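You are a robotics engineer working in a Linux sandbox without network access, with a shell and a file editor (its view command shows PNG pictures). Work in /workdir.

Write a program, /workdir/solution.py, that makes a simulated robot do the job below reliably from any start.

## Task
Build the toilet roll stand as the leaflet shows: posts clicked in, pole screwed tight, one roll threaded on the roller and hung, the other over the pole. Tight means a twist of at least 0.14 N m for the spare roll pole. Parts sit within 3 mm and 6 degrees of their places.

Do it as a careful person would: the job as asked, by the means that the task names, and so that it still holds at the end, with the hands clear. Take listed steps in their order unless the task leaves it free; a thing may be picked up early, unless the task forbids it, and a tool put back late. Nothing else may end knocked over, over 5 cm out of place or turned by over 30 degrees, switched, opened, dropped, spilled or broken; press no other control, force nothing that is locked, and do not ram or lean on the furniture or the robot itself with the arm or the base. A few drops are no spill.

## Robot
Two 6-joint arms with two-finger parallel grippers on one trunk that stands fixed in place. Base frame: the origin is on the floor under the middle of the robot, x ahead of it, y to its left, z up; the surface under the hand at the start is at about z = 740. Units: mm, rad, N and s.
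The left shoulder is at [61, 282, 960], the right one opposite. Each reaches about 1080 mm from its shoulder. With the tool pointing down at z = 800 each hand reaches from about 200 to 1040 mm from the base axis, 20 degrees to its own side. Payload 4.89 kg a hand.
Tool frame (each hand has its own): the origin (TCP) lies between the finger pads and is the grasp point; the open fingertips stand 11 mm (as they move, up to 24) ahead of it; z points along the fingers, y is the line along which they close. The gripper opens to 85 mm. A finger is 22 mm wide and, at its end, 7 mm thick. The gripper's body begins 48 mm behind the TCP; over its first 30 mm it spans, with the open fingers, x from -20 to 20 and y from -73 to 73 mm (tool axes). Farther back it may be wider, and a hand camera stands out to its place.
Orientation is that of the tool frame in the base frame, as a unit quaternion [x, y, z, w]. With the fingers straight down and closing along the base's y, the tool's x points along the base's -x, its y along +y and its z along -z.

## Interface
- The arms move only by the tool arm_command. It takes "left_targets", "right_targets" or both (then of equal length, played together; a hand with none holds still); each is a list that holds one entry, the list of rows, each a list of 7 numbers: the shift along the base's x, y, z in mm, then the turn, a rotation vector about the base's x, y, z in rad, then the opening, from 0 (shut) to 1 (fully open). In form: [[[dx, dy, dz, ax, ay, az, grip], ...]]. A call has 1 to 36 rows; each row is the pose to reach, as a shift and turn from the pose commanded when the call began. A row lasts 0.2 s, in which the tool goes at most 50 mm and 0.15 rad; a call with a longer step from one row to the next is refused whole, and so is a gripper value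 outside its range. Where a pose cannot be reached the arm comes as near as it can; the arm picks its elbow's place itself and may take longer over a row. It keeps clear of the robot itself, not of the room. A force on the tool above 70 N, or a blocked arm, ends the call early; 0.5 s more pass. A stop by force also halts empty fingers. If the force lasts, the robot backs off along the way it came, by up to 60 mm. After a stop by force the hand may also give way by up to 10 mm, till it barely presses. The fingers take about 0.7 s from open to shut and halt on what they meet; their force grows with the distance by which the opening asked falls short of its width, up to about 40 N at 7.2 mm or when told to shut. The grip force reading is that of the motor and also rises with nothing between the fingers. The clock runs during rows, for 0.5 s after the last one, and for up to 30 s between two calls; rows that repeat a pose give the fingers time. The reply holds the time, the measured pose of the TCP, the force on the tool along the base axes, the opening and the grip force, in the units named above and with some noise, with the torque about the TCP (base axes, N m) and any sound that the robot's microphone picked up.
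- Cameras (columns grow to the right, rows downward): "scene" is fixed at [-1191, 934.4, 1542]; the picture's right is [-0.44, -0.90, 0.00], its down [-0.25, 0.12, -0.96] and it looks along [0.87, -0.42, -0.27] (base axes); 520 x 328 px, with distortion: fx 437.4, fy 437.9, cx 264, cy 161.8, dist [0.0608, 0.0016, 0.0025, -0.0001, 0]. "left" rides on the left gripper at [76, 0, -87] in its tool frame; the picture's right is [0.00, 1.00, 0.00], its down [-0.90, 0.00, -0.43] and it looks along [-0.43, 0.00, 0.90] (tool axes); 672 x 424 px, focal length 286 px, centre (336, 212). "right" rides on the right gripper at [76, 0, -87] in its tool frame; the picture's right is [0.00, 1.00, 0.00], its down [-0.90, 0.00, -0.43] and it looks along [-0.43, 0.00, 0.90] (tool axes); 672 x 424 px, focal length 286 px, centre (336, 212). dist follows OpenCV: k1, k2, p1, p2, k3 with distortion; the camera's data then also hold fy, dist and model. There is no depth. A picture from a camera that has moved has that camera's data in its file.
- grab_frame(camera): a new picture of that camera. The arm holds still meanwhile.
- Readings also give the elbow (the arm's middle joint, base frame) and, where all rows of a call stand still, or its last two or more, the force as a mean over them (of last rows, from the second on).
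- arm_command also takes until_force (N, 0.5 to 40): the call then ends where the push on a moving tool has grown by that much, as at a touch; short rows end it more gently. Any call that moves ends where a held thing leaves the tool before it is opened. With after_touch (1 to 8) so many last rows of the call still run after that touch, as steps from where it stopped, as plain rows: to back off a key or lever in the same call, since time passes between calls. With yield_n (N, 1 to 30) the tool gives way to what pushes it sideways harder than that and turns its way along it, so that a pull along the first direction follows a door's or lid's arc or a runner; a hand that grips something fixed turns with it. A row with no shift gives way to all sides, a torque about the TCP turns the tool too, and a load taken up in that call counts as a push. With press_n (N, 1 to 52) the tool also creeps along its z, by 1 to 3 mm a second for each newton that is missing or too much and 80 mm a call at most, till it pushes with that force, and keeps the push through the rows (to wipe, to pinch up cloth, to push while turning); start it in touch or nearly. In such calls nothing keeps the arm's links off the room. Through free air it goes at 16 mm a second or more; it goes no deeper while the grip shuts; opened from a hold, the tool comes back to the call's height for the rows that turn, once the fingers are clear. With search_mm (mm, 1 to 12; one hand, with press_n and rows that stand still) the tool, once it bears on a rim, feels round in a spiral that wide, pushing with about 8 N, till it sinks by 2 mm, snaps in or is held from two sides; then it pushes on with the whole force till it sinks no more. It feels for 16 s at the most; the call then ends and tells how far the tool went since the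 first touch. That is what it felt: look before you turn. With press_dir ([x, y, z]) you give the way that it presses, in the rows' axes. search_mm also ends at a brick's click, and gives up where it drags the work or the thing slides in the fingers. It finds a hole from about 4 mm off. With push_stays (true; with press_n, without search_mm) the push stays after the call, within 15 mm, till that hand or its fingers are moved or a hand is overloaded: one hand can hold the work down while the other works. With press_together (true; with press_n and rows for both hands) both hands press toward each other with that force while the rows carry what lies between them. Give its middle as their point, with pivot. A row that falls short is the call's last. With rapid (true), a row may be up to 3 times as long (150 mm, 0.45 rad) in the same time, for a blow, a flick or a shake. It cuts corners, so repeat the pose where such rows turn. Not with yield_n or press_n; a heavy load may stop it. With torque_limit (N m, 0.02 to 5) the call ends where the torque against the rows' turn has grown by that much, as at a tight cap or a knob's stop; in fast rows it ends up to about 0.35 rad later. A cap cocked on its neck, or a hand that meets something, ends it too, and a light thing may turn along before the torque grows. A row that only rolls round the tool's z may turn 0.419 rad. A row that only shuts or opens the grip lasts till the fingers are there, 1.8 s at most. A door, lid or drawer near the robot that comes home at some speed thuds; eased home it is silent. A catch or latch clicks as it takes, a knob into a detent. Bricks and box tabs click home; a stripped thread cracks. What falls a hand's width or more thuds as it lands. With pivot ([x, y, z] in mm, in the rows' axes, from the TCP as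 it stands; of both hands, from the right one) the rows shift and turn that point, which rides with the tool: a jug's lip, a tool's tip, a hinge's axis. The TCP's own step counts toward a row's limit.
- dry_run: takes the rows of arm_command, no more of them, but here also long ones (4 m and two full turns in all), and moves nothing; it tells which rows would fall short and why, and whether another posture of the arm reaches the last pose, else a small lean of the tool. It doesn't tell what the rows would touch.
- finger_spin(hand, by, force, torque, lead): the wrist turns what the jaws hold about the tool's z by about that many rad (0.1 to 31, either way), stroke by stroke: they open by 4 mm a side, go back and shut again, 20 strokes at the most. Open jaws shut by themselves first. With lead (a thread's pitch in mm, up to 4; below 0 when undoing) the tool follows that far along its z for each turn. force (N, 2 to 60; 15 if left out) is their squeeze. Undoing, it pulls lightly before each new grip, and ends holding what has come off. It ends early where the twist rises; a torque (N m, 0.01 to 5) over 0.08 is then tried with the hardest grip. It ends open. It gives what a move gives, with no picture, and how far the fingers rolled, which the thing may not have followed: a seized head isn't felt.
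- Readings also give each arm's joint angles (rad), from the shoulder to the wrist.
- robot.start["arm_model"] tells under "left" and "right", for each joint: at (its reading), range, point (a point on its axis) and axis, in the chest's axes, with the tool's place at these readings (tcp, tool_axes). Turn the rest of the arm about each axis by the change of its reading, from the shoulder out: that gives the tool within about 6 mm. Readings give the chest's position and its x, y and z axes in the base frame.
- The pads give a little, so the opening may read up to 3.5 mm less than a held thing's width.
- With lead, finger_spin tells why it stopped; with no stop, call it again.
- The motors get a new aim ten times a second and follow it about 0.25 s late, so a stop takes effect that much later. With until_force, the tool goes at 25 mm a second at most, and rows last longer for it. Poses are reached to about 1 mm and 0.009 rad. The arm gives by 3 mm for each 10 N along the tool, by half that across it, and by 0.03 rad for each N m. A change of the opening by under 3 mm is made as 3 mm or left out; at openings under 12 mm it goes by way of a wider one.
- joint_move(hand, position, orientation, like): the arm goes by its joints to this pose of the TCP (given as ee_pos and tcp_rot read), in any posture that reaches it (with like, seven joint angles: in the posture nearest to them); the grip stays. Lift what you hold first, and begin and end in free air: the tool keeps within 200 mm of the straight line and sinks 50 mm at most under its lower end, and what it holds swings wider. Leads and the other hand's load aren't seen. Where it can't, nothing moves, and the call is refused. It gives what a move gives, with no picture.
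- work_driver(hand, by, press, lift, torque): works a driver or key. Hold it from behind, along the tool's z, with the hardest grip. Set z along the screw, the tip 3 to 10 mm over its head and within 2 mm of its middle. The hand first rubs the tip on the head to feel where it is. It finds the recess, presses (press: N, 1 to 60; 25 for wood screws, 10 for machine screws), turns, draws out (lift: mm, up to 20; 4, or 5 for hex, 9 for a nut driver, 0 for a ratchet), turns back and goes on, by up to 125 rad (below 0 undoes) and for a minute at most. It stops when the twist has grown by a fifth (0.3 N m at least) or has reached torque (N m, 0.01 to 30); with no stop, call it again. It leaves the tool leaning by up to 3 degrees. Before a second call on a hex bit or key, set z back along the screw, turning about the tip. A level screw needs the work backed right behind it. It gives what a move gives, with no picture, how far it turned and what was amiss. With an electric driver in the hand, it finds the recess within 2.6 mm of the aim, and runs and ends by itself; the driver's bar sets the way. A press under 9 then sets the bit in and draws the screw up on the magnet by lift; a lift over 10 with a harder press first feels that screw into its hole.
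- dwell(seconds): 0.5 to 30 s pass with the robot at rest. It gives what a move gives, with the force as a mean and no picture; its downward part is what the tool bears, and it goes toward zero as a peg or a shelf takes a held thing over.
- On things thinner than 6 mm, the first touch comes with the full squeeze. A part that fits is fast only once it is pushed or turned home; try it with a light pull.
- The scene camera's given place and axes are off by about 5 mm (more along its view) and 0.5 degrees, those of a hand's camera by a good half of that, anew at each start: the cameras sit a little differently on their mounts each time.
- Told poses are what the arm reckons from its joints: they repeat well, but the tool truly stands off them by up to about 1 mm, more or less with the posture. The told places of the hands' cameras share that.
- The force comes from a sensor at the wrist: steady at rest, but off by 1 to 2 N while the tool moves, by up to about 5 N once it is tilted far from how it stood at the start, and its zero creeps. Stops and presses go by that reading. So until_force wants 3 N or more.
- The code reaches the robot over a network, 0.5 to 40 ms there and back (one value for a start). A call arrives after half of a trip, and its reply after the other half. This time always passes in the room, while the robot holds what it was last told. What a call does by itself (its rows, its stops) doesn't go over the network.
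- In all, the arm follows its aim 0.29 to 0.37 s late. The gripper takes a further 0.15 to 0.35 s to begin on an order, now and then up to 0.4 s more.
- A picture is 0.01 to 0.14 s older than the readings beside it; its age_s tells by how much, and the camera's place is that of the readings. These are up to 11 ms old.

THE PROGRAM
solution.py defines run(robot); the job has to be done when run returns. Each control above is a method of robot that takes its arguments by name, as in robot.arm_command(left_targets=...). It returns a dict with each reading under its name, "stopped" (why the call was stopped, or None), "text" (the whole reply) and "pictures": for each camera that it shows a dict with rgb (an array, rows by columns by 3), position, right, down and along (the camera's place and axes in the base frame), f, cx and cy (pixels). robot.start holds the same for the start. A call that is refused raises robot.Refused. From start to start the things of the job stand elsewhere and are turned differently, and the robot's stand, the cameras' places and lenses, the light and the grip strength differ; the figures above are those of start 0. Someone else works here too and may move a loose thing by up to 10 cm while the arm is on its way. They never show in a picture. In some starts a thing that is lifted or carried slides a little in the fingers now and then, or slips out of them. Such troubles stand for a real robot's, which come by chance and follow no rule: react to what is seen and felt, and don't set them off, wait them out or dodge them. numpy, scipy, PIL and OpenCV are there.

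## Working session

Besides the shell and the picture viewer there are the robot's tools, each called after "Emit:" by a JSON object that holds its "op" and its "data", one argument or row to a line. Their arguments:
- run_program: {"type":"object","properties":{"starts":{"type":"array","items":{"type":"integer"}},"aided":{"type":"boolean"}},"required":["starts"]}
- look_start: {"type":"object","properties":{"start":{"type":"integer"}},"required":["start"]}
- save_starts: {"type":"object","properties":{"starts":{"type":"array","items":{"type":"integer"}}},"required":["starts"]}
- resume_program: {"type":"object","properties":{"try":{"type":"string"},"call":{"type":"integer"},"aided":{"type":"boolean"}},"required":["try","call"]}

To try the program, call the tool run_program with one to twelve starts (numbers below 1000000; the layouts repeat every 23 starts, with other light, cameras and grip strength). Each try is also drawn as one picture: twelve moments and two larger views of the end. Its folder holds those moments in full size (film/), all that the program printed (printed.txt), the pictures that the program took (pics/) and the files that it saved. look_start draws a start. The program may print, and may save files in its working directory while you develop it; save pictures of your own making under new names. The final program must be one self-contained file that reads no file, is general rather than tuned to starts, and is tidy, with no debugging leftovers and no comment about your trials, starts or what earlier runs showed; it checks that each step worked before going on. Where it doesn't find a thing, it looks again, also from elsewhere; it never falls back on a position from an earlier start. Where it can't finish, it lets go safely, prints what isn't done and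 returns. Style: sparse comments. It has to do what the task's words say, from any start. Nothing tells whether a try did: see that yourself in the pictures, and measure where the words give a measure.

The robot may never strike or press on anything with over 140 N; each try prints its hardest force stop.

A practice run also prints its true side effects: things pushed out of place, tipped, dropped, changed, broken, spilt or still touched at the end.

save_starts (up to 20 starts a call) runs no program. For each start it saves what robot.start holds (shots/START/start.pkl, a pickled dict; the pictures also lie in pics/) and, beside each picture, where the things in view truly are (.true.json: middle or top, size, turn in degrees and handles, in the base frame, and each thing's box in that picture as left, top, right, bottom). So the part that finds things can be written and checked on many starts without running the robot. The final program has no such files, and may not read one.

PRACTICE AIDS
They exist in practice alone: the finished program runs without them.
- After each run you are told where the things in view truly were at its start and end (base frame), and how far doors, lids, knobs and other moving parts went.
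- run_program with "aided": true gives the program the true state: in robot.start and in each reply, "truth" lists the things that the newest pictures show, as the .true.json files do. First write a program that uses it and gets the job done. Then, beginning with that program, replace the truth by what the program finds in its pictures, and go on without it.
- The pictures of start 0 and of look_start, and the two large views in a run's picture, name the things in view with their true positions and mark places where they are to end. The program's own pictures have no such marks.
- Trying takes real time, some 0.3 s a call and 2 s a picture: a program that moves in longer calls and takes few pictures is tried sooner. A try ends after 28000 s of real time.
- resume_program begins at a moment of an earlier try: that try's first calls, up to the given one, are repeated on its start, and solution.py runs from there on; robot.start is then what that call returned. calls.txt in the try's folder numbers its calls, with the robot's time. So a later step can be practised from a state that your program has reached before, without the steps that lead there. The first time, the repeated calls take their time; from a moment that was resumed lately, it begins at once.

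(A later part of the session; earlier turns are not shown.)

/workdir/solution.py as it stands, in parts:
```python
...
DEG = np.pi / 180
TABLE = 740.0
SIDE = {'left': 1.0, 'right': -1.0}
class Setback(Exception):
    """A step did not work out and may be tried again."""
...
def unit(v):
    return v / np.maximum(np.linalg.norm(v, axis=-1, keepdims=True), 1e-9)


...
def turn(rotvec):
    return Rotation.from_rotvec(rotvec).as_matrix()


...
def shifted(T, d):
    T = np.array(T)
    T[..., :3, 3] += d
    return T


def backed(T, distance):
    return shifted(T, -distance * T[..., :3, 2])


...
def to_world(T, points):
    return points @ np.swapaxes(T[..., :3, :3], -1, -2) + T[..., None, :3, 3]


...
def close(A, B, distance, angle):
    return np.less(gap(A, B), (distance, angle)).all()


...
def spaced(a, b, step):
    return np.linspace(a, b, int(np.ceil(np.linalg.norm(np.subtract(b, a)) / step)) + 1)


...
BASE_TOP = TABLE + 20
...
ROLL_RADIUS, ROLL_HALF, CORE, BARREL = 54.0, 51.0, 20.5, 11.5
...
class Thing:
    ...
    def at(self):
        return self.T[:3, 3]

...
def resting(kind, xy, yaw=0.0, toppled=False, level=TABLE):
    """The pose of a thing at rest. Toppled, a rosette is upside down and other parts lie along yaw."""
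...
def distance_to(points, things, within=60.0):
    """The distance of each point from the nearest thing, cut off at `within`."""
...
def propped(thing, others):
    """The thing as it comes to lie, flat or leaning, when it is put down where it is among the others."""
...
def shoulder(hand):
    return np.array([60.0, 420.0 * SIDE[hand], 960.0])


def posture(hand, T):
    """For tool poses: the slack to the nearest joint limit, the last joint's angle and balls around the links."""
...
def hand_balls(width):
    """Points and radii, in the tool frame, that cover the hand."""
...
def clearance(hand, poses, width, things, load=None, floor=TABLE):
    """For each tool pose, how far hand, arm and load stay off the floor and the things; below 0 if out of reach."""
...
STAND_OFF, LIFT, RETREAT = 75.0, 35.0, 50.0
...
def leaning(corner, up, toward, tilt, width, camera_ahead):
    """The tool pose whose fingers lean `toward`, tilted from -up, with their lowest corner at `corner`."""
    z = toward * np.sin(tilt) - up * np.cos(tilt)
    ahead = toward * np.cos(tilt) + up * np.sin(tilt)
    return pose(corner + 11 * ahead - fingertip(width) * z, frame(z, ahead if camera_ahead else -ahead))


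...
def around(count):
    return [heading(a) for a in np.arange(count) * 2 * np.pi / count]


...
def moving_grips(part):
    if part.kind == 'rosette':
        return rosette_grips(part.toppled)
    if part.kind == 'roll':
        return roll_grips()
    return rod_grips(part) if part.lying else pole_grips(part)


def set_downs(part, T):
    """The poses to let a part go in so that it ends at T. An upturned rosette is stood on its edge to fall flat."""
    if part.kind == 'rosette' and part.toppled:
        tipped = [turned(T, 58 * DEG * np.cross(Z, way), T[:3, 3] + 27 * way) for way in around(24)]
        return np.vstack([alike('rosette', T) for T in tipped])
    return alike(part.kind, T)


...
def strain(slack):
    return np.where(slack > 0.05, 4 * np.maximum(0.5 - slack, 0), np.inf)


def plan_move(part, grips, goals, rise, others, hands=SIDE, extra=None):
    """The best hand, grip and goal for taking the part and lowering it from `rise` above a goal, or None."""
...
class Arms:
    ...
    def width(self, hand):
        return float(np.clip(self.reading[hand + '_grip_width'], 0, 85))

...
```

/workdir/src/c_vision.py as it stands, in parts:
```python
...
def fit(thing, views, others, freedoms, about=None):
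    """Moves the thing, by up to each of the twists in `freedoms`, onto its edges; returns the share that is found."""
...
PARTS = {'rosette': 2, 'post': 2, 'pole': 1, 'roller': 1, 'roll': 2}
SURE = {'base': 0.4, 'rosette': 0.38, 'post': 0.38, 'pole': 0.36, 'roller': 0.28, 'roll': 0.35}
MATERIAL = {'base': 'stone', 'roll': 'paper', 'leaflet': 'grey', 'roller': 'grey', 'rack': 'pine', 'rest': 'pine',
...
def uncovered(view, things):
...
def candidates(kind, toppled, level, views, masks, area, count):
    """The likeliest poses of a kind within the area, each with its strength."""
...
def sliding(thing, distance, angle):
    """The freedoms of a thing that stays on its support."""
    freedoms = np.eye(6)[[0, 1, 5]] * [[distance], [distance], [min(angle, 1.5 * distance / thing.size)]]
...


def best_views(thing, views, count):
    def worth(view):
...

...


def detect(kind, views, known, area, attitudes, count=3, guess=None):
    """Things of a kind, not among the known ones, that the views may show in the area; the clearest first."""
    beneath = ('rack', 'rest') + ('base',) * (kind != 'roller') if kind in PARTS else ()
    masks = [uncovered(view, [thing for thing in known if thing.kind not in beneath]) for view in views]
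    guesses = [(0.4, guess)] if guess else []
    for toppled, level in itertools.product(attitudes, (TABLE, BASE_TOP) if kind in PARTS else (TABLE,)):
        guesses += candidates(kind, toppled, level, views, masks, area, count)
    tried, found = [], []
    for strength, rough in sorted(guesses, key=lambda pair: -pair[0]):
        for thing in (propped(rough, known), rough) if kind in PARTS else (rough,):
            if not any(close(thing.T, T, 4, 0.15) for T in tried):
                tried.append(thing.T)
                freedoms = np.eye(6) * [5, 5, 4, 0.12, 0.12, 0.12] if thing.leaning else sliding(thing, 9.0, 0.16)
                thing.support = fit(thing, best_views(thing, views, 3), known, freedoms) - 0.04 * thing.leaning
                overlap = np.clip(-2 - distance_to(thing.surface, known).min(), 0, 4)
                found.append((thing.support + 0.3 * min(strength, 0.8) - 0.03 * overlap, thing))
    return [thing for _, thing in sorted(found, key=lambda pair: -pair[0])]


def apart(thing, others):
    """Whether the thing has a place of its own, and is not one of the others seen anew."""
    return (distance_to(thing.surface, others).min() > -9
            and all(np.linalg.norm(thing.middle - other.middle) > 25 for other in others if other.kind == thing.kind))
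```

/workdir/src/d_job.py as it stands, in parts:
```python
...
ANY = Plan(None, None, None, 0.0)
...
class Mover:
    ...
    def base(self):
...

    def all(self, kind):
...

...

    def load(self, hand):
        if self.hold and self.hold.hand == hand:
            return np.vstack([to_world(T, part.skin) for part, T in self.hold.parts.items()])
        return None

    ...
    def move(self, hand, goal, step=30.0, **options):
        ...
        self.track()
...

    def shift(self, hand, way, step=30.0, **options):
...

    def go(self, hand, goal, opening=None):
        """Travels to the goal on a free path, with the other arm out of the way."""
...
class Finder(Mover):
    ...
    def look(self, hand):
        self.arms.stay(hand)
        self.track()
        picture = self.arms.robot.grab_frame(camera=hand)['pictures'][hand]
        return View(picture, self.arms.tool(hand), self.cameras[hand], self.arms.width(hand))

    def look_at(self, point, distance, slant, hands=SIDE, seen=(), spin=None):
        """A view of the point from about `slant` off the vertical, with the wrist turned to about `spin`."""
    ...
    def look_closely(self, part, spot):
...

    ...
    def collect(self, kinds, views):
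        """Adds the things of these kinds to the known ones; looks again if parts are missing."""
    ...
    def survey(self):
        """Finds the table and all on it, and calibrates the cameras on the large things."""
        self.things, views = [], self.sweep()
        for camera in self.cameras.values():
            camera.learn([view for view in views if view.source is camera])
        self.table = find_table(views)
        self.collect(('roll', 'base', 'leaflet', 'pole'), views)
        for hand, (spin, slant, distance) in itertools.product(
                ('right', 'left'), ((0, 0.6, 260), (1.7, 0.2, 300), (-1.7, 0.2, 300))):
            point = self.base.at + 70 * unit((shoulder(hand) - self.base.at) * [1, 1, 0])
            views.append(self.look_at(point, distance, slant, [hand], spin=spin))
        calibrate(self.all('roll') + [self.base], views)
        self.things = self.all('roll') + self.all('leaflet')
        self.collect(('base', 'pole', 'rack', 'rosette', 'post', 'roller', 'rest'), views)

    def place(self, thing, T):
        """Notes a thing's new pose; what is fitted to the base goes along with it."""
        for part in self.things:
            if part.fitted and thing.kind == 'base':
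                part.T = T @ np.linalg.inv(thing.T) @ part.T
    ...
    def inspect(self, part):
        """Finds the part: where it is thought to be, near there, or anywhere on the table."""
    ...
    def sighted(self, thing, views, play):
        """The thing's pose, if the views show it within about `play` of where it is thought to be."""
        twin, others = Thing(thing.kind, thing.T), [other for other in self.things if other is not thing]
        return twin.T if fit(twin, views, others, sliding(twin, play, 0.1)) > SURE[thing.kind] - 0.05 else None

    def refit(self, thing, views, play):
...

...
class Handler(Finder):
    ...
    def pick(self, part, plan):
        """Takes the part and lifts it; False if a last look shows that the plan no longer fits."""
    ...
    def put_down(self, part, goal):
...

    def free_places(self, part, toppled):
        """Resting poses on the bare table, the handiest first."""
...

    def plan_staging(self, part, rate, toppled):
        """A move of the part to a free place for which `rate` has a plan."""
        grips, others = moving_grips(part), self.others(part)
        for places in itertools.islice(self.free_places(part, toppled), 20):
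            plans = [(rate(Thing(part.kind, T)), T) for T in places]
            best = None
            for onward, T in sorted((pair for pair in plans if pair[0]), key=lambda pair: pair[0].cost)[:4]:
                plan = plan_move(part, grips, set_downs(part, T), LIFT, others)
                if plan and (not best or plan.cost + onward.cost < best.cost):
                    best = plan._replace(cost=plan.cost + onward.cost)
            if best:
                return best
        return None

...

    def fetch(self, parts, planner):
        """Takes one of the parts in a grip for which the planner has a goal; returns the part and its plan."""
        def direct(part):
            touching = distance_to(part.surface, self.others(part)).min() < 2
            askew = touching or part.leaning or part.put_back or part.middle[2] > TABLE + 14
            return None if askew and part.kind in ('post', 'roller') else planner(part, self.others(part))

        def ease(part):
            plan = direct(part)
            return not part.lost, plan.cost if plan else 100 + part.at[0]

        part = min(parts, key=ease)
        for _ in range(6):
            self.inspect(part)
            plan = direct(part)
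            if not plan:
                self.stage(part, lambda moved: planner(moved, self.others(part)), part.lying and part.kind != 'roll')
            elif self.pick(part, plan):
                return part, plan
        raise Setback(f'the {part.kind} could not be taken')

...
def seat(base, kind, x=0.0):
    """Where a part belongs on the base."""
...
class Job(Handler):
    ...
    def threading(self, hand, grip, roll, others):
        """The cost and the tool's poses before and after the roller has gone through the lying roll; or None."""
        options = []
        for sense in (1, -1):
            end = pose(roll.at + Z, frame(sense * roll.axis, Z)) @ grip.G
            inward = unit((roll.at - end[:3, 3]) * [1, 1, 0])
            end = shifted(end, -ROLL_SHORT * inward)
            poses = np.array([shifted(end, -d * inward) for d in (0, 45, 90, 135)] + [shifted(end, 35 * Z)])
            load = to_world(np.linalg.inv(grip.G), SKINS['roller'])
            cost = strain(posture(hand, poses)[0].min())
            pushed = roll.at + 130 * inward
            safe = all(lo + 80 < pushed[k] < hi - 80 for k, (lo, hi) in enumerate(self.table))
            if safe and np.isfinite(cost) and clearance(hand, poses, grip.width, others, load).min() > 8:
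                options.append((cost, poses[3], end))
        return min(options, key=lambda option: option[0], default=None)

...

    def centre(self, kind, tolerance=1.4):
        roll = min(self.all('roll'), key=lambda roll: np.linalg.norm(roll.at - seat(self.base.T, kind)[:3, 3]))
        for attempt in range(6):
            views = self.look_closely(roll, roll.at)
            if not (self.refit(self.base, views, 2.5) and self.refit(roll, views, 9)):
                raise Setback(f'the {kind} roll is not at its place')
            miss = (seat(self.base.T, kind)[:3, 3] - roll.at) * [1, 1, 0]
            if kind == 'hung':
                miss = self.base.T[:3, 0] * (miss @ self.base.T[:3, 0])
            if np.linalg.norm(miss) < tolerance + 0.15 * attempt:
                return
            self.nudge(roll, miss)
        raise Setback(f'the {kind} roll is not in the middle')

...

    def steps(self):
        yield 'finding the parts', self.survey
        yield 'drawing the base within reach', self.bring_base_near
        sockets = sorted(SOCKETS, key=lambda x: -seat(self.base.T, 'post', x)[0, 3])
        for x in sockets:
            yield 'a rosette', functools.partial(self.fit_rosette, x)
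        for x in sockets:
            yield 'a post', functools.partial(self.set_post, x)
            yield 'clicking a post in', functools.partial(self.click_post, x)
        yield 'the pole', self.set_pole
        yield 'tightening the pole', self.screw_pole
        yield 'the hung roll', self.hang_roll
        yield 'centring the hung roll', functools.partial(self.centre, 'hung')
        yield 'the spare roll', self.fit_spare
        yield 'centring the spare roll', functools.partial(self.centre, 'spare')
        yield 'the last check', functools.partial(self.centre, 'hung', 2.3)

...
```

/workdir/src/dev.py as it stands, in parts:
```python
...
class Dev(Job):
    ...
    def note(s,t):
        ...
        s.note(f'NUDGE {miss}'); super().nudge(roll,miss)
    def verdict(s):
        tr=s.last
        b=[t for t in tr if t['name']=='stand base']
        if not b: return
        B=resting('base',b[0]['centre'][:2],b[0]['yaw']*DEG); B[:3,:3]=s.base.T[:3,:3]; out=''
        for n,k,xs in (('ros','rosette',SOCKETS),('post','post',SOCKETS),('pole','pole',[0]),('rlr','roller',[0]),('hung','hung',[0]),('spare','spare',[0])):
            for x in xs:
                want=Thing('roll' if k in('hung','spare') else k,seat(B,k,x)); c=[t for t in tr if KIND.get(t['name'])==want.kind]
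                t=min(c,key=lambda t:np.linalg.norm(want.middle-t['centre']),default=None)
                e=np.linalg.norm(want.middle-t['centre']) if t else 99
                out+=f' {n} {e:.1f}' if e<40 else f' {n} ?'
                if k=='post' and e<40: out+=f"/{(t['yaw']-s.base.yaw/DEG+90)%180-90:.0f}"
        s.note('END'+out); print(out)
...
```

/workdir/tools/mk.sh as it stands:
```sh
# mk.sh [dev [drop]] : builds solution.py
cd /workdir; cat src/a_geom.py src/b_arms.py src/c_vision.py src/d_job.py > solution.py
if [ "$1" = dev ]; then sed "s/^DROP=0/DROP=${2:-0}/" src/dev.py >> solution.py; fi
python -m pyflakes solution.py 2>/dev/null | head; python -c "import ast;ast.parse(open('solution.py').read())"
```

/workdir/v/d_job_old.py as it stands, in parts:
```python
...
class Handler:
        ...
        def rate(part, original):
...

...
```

```bash
cd /workdir && python - <<'E'
def sub(s,a,b):
    assert s.count(a)==1,(s.count(a),a); return s.replace(a,b)
v=open('src/c_vision.py').read()
a=v.index('def detect('); b=v.index('def apart(')
v=v[:a]+'''def variants(rough, known):
    """The ways in which a thing, seen roughly at this pose, may lie: on what is known, flat, or on something unknown."""
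    if rough.kind in PARTS:
        yield propped(rough, known)
    yield rough
    if rough.kind == 'roller':
        raised = Thing('roller', shifted(rough.T, 6 * Z))
        raised.leaning = True
        yield raised


def detect(kind, views, known, area, attitudes, count=3, guess=None):
    """Things of a kind, not among the known ones, that the views may show in the area; the clearest first."""
    beneath = ('rack', 'rest') + ('base',) * (kind != 'roller') if kind in PARTS else ()
    masks = [uncovered(view, [thing for thing in known if thing.kind not in beneath]) for view in views]
    guesses = [(0.4, guess)] if guess else []
    for toppled, level in itertools.product(attitudes, (TABLE, BASE_TOP) if kind in PARTS else (TABLE,)):
        guesses += candidates(kind, toppled, level, views, masks, area, count)
    tried, found = [], []
    for strength, rough in sorted(guesses, key=lambda pair: -pair[0]):
        for thing in list(variants(rough, known)):
            if not any(close(thing.T, T, 4, 0.05 if thing.leaning else 0.15) for T in tried):
                tried.append(thing.T)
                freedoms = np.eye(6) * [5, 5, 4, 0.12, 0.12, 0.12] if thing.leaning else sliding(thing, 9.0, 0.16)
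                thing.support = fit(thing, best_views(thing, views, 3), known, freedoms) - 0.04 * thing.leaning
                overlap = np.clip(-2 - distance_to(thing.surface, known).min(), 0, 4)
                found.append((thing.support + 0.3 * min(strength, 0.8) - 0.03 * overlap, thing))
    return [thing for _, thing in sorted(found, key=lambda pair: -pair[0])]


'''+v[b:]
open('src/c_vision.py','w').write(v)

j=open('src/d_job.py').read()
j=sub(j,'''        self.collect(('base', 'pole', 'rack', 'rosette', 'post', 'roller', 'rest'), views)
''','''        self.collect(('base', 'pole', 'rack', 'rosette', 'post', 'roller', 'rest'), views)
        roller = self.all('roller')[0]
        cradle = Thing('rest', resting('rest', roller.at[:2], roller.yaw))
        if not self.all('rest') and self.refit(cradle, self.look_closely(roller, roller.at), 6):
            self.things.append(cradle)
''')
a=j.index('    def plan_staging('); b=j.index('    def fetch(')
j=j[:a]+'''    def plan_staging(self, part, rate, toppled, ignoring=()):
        """A move of the part to a free place for which `rate` has a plan."""
        grips, others = moving_grips(part), self.others(part, *ignoring)
        for places in itertools.islice(self.free_places(part, toppled), 20):
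            plans = [(rate(Thing(part.kind, T)), T) for T in places]
            best = None
            for onward, T in sorted((pair for pair in plans if pair[0]), key=lambda pair: pair[0].cost)[:4]:
                plan = plan_move(part, grips, set_downs(part, T), LIFT, others)
                if plan and (not best or plan.cost + onward.cost < best.cost):
                    best = plan._replace(cost=plan.cost + onward.cost)
            if best:
                return best
        return None

    def stage(self, part, rate, toppled):
        """Sets the part down where `rate` has a plan for it; else moves a neighbour away or rakes the part out."""
        def away(thing):
            return np.linalg.norm(thing.at - part.at) > 280 and ANY

        mover, plan = part, self.plan_staging(part, rate, toppled)
        near = [thing for thing in self.others(part) if thing.kind in PARTS and not thing.fitted and not away(thing)]
        if not plan and near and self.plan_staging(part, rate, toppled, near):
            for mover in sorted(near, key=lambda thing: distance_to(part.surface, [thing], 300).min()):
                if self.plan_staging(mover, away, mover.lying):
                    self.inspect(mover)
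                    plan = self.plan_staging(mover, away, mover.lying)
                    break
        if not plan:
            self.rake(part)
        elif self.pick(mover, plan):
            self.put_down(mover, plan.goal)

    def rakes(self, part):
        """Yields cost, hand and the tool's poses for drawing a low part along with the shut fingertips."""
        station, radius = {'rosette': (8, 8), 'post': (14, 8), 'pole': (105, 12), 'roller': (20, BARREL)}[part.kind]
        top, others = part.at + station * part.axis + radius * Z, self.others(part)
        ways = [sign * unit(np.cross(Z, part.axis)) for sign in (1, -1)] if part.lying else around(12)
        for way, distance in itertools.product(ways, (60, 30)):
            end = part.middle + distance * way
            room = [distance_to(part.surface + share * distance * way, others, 30).min() for share in (0.5, 1)]
            if min(room) < -1 or not self.on_table(end, 60):
                continue
            remote = min(np.linalg.norm(end - shoulder(hand)) for hand in SIDE)
            shapes = np.array(list(itertools.product((0, 0.4, -0.4, 0.8, -0.8), np.array([0, 25, 40, 52, 62]) * DEG,
                                                     (0, 1), (4, 9), range(6, 45, 4))))
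            starts = np.array([leaning(top - behind * way - depth * Z, Z, turn(skew * Z) @ -way, tilt, 0, ahead)
                               for skew, tilt, ahead, depth, behind in shapes])
            ends = shifted(starts, (distance + shapes[:, 4:] - 6) * way)
            for hand in SIDE:
                costs = strain(np.minimum(posture(hand, starts)[0], posture(hand, shifted(starts, 40 * Z))[0]))
                costs += abs(shapes) @ [1, 0.5, 0, -0.1, 0.03] + remote / 40 - room[1] / 15
                for i in np.argsort(costs)[:np.isfinite(costs).sum()]:
                    poses = np.array([shifted(starts[i], 40 * Z), starts[i], ends[i], shifted(ends[i], 40 * Z)])
                    if clearance(hand, poses[:2], 0, [part]).min() > 0.5 and clearance(hand, poses, 0, others).min() > 1.5:
                        yield costs[i], hand, poses
                        break

    def rake(self, part):
        low = part.kind == 'rosette' or (part.kind != 'roll' and part.lying)
        options = list(self.rakes(part)) if low else []
        if not options:
            raise Setback(f'there is no way to take the {part.kind}')
        _, hand, (above, start, end, _) = min(options, key=lambda option: option[0])
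        self.go(hand, above, 0)
        self.move(hand, start, 3.0, until_force=5)
        self.shift(hand, (end - start)[:3, 3], 4.0, until_force=15)
        part.T = shifted(part.T, (self.arms.tool(hand) - start)[:3, 3] * [0.7, 0.7, 0])
        self.shift(hand, 40 * Z, 8.0)

'''+j[b:]
j=sub(j,'''    def load(self, hand):''','''    def on_table(self, point, margin):
        return all(lo + margin < point[k] < hi - margin for k, (lo, hi) in enumerate(self.table))

    def load(self, hand):''')
j=sub(j,'''            pushed = roll.at + 130 * inward
            safe = all(lo + 80 < pushed[k] < hi - 80 for k, (lo, hi) in enumerate(self.table))
''','''            safe = self.on_table(roll.at + 130 * inward, 80)
''')
j=sub(j,"        for _ in range(6):\n            self.inspect(part)\n            plan = direct(part)","        for _ in range(8):\n            self.inspect(part)\n            plan = direct(part)")
a=j.index('    def centre('); b=j.index('    def steps(')
j=j[:a]+'''    def centre(self, kind, tolerance=1.1):
        roll = min(self.all('roll'), key=lambda roll: np.linalg.norm(roll.at - seat(self.base.T, kind)[:3, 3]))
        for attempt in range(7):
            hands = sorted(SIDE, key=lambda hand: np.linalg.norm(self.arms.tool(hand)[:3, 3] - roll.at))
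            views = [self.look_at(roll.at, 270, slant, [hand], (roll,))
                     for hand, slant in ((hands[0], 0.5), (hands[0], 0.0), (hands[1], 0.0))]
            if not (self.refit(self.base, views, 2.5) and self.refit(roll, views, 9)):
                raise Setback(f'the {kind} roll is not at its place')
            miss = (seat(self.base.T, kind)[:3, 3] - roll.at) * [1, 1, 0]
            if kind == 'hung':
                miss = self.base.T[:3, 0] * (miss @ self.base.T[:3, 0])
            if np.linalg.norm(miss) < tolerance + 0.2 * attempt:
                return
            self.nudge(roll, miss)
        raise Setback(f'the {kind} roll is not in the middle')

    def pushes(self, roll, miss):
        """Yields cost, hand and the tool's poses for pushing the roll by `miss` with the side of the shut fingers."""
        way = unit(miss)
        target, points = Thing('roll', shifted(roll.T, miss)), hand_balls(0)[0]
        for tilt, sense, ahead in itertools.product((0, 12, 24, 34), (1, -1), (False, True)):
            height = BASE_TOP + (111 if roll.lying else 62 - 1.2 * tilt if sense > 0 else 62 + tilt)
            tool = leaning([*(target.at - 100 * way)[:2], height], Z, sense * way, tilt * DEG, 0, ahead)
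            fingers = to_world(tool, np.vstack([spaced(points[i], points[i] - 40 * Z, 1.0) for i in (0, 20)]))
            for _ in range(12):
                advance = target.distance(fingers).min()
                tool, fingers = shifted(tool, advance * way), fingers + advance * way
            start = shifted(tool, -miss - 6 * way)
            poses = np.array([tool, start, backed(start, 45)])
            for hand in SIDE:
                cost = strain(posture(hand, poses)[0].min()) + tilt * DEG * (1 if sense > 0 else 3)
                if (np.isfinite(cost) and clearance(hand, poses, 0, self.others(roll)).min() > 3
                        and clearance(hand, poses[1:], 0, [roll]).min() > 2.5):
                    yield cost, hand, poses

    def nudge(self, roll, miss):
        """Pushes the roll by `miss`, or, where there is no room for that, by as much of it as can be done."""
        for angle in np.array([0, 15, -15, 30, -30, 45, -45, 60, -60][:1 if roll.lying else None]) * DEG:
            share = np.cos(angle) * turn(angle * Z) @ miss
            options = list(self.pushes(roll, share))
            if options:
                break
        else:
            raise Setback('there is no way to push the roll')
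        _, hand, (tool, start, above) = min(options, key=lambda option: option[0])
        self.go(hand, above, 0)
        self.move(hand, start, 4.0, until_force=5)
        self.move(hand, tool, 1.0, until_force=6)
        roll.T = shifted(roll.T, share)
        self.move(hand, start, 5.0)
        self.move(hand, above, 12.0)

'''+j[b:]
j=sub(j,"self.centre, 'hung', 2.3)","self.centre, 'hung', 2.0)")
j=sub(j,"sliding(twin, play, 0.1)) > SURE[thing.kind] - 0.05","sliding(twin, play, 0.1)) > SURE[thing.kind] - 0.05")
open('src/d_job.py','w').write(j)
v=open('src/c_vision.py').read()
v=sub(v,"'roller': 0.28, 'roll': 0.35}","'roller': 0.28, 'roll': 0.35, 'rest': 0.33}")
open('src/c_vision.py','w').write(v)

d=open('src/dev.py').read()
d=sub(d,"DROP=0\n","DROP=0\nRESUME=None\n")
d=sub(d,"    def verdict(s):",'''    def steps(s):
        if not RESUME:
            yield from super().steps(); return
        st=RESUME; s.table=st['table']
        for h in SIDE: s.cameras[h].mount,s.cameras[h].wood=map(np.array,st['cams'][h]); s.arms.asked[h]=s.arms.width(h)
        for k,T,f in st['things']:
            t=Thing(k,np.array(T)); t.fitted=f; s.things.append(t)
        yield from list(super().steps())[st['step']:st['end']]
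    def rake(s,part):
        s.note(f'RAKE {part.kind} {part.middle}'); super().rake(part)
    def verdict(s):''')
open('src/dev.py','w').write(d)
E
cat > tools/res.py <<'E'
# res.py run view step [end]: dev build that resumes with the state saved at that view; prints the call number of that view
import sys,glob,pickle,subprocess,numpy as np
run,n,step=sys.argv[1],int(sys.argv[2]),int(sys.argv[3]); end=int(sys.argv[4]) if len(sys.argv)>4 else None
p=pickle.load(open(glob.glob(f'/workdir/runs/{run}/{n:03d}*.pkl')[0],'rb'))
st=dict(step=step,end=end,table=[[float(x) for x in a] for a in p['table']],cams={h:[np.array(x).tolist() for x in c] for h,c in p['cams'].items()},things=[(k,T.tolist(),bool(f)) for k,T,f in p['things']])
subprocess.run(['bash','/workdir/tools/mk.sh','dev']+sys.argv[5:6])
s=open('/workdir/solution.py').read().replace('RESUME=None','RESUME='+repr(st)); open('/workdir/solution.py','w').write(s)
print([l for l in open(f'/workdir/runs/{run}/calls.txt') if 'grab_frame' in l][n-1])
E
python tools/res.py 021_start65 41 6 8
```

```text
224 418.4 s grab_frame
```

```bash
cd /workdir && ls && wc -l src/*.py && cat tools/mk.sh && cat tools/res.py
```

```text
pics
runs
shots
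solution.py
src
start0
tools
v
   588 src/a_geom.py
    56 src/b_arms.py
   364 src/c_vision.py
   815 src/d_job.py
    99 src/dev.py
   107 src/dev_truth.py
  2029 total
# mk.sh [dev [drop]] : builds solution.py
cd /workdir; cat src/a_geom.py src/b_arms.py src/c_vision.py src/d_job.py > solution.py
if [ "$1" = dev ]; then sed "s/^DROP=0/DROP=${2:-0}/" src/dev.py >> solution.py; fi
python -m pyflakes solution.py 2>/dev/null | head; python -c "import ast;ast.parse(open('solution.py').read())"
# res.py run view step [end]: dev build that resumes with the state saved at that view; prints the call number of that view
import sys,glob,pickle,subprocess,numpy as np
run,n,step=sys.argv[1],int(sys.argv[2]),int(sys.argv[3]); end=int(sys.argv[4]) if len(sys.argv)>4 else None
p=pickle.load(open(glob.glob(f'/workdir/runs/{run}/{n:03d}*.pkl')[0],'rb'))
st=dict(step=step,end=end,table=[[float(x) for x in a] for a in p['table']],cams={h:[np.array(x).tolist() for x in c] for h,c in p['cams'].items()},things=[(k,T.tolist(),bool(f)) for k,T,f in p['things']])
subprocess.run(['bash','/workdir/tools/mk.sh','dev']+sys.argv[5:6])
s=open('/workdir/solution.py').read().replace('RESUME=None','RESUME='+repr(st)); open('/workdir/solution.py','w').write(s)
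print([l for l in open(f'/workdir/runs/{run}/calls.txt') if 'grab_frame' in l][n-1])
```

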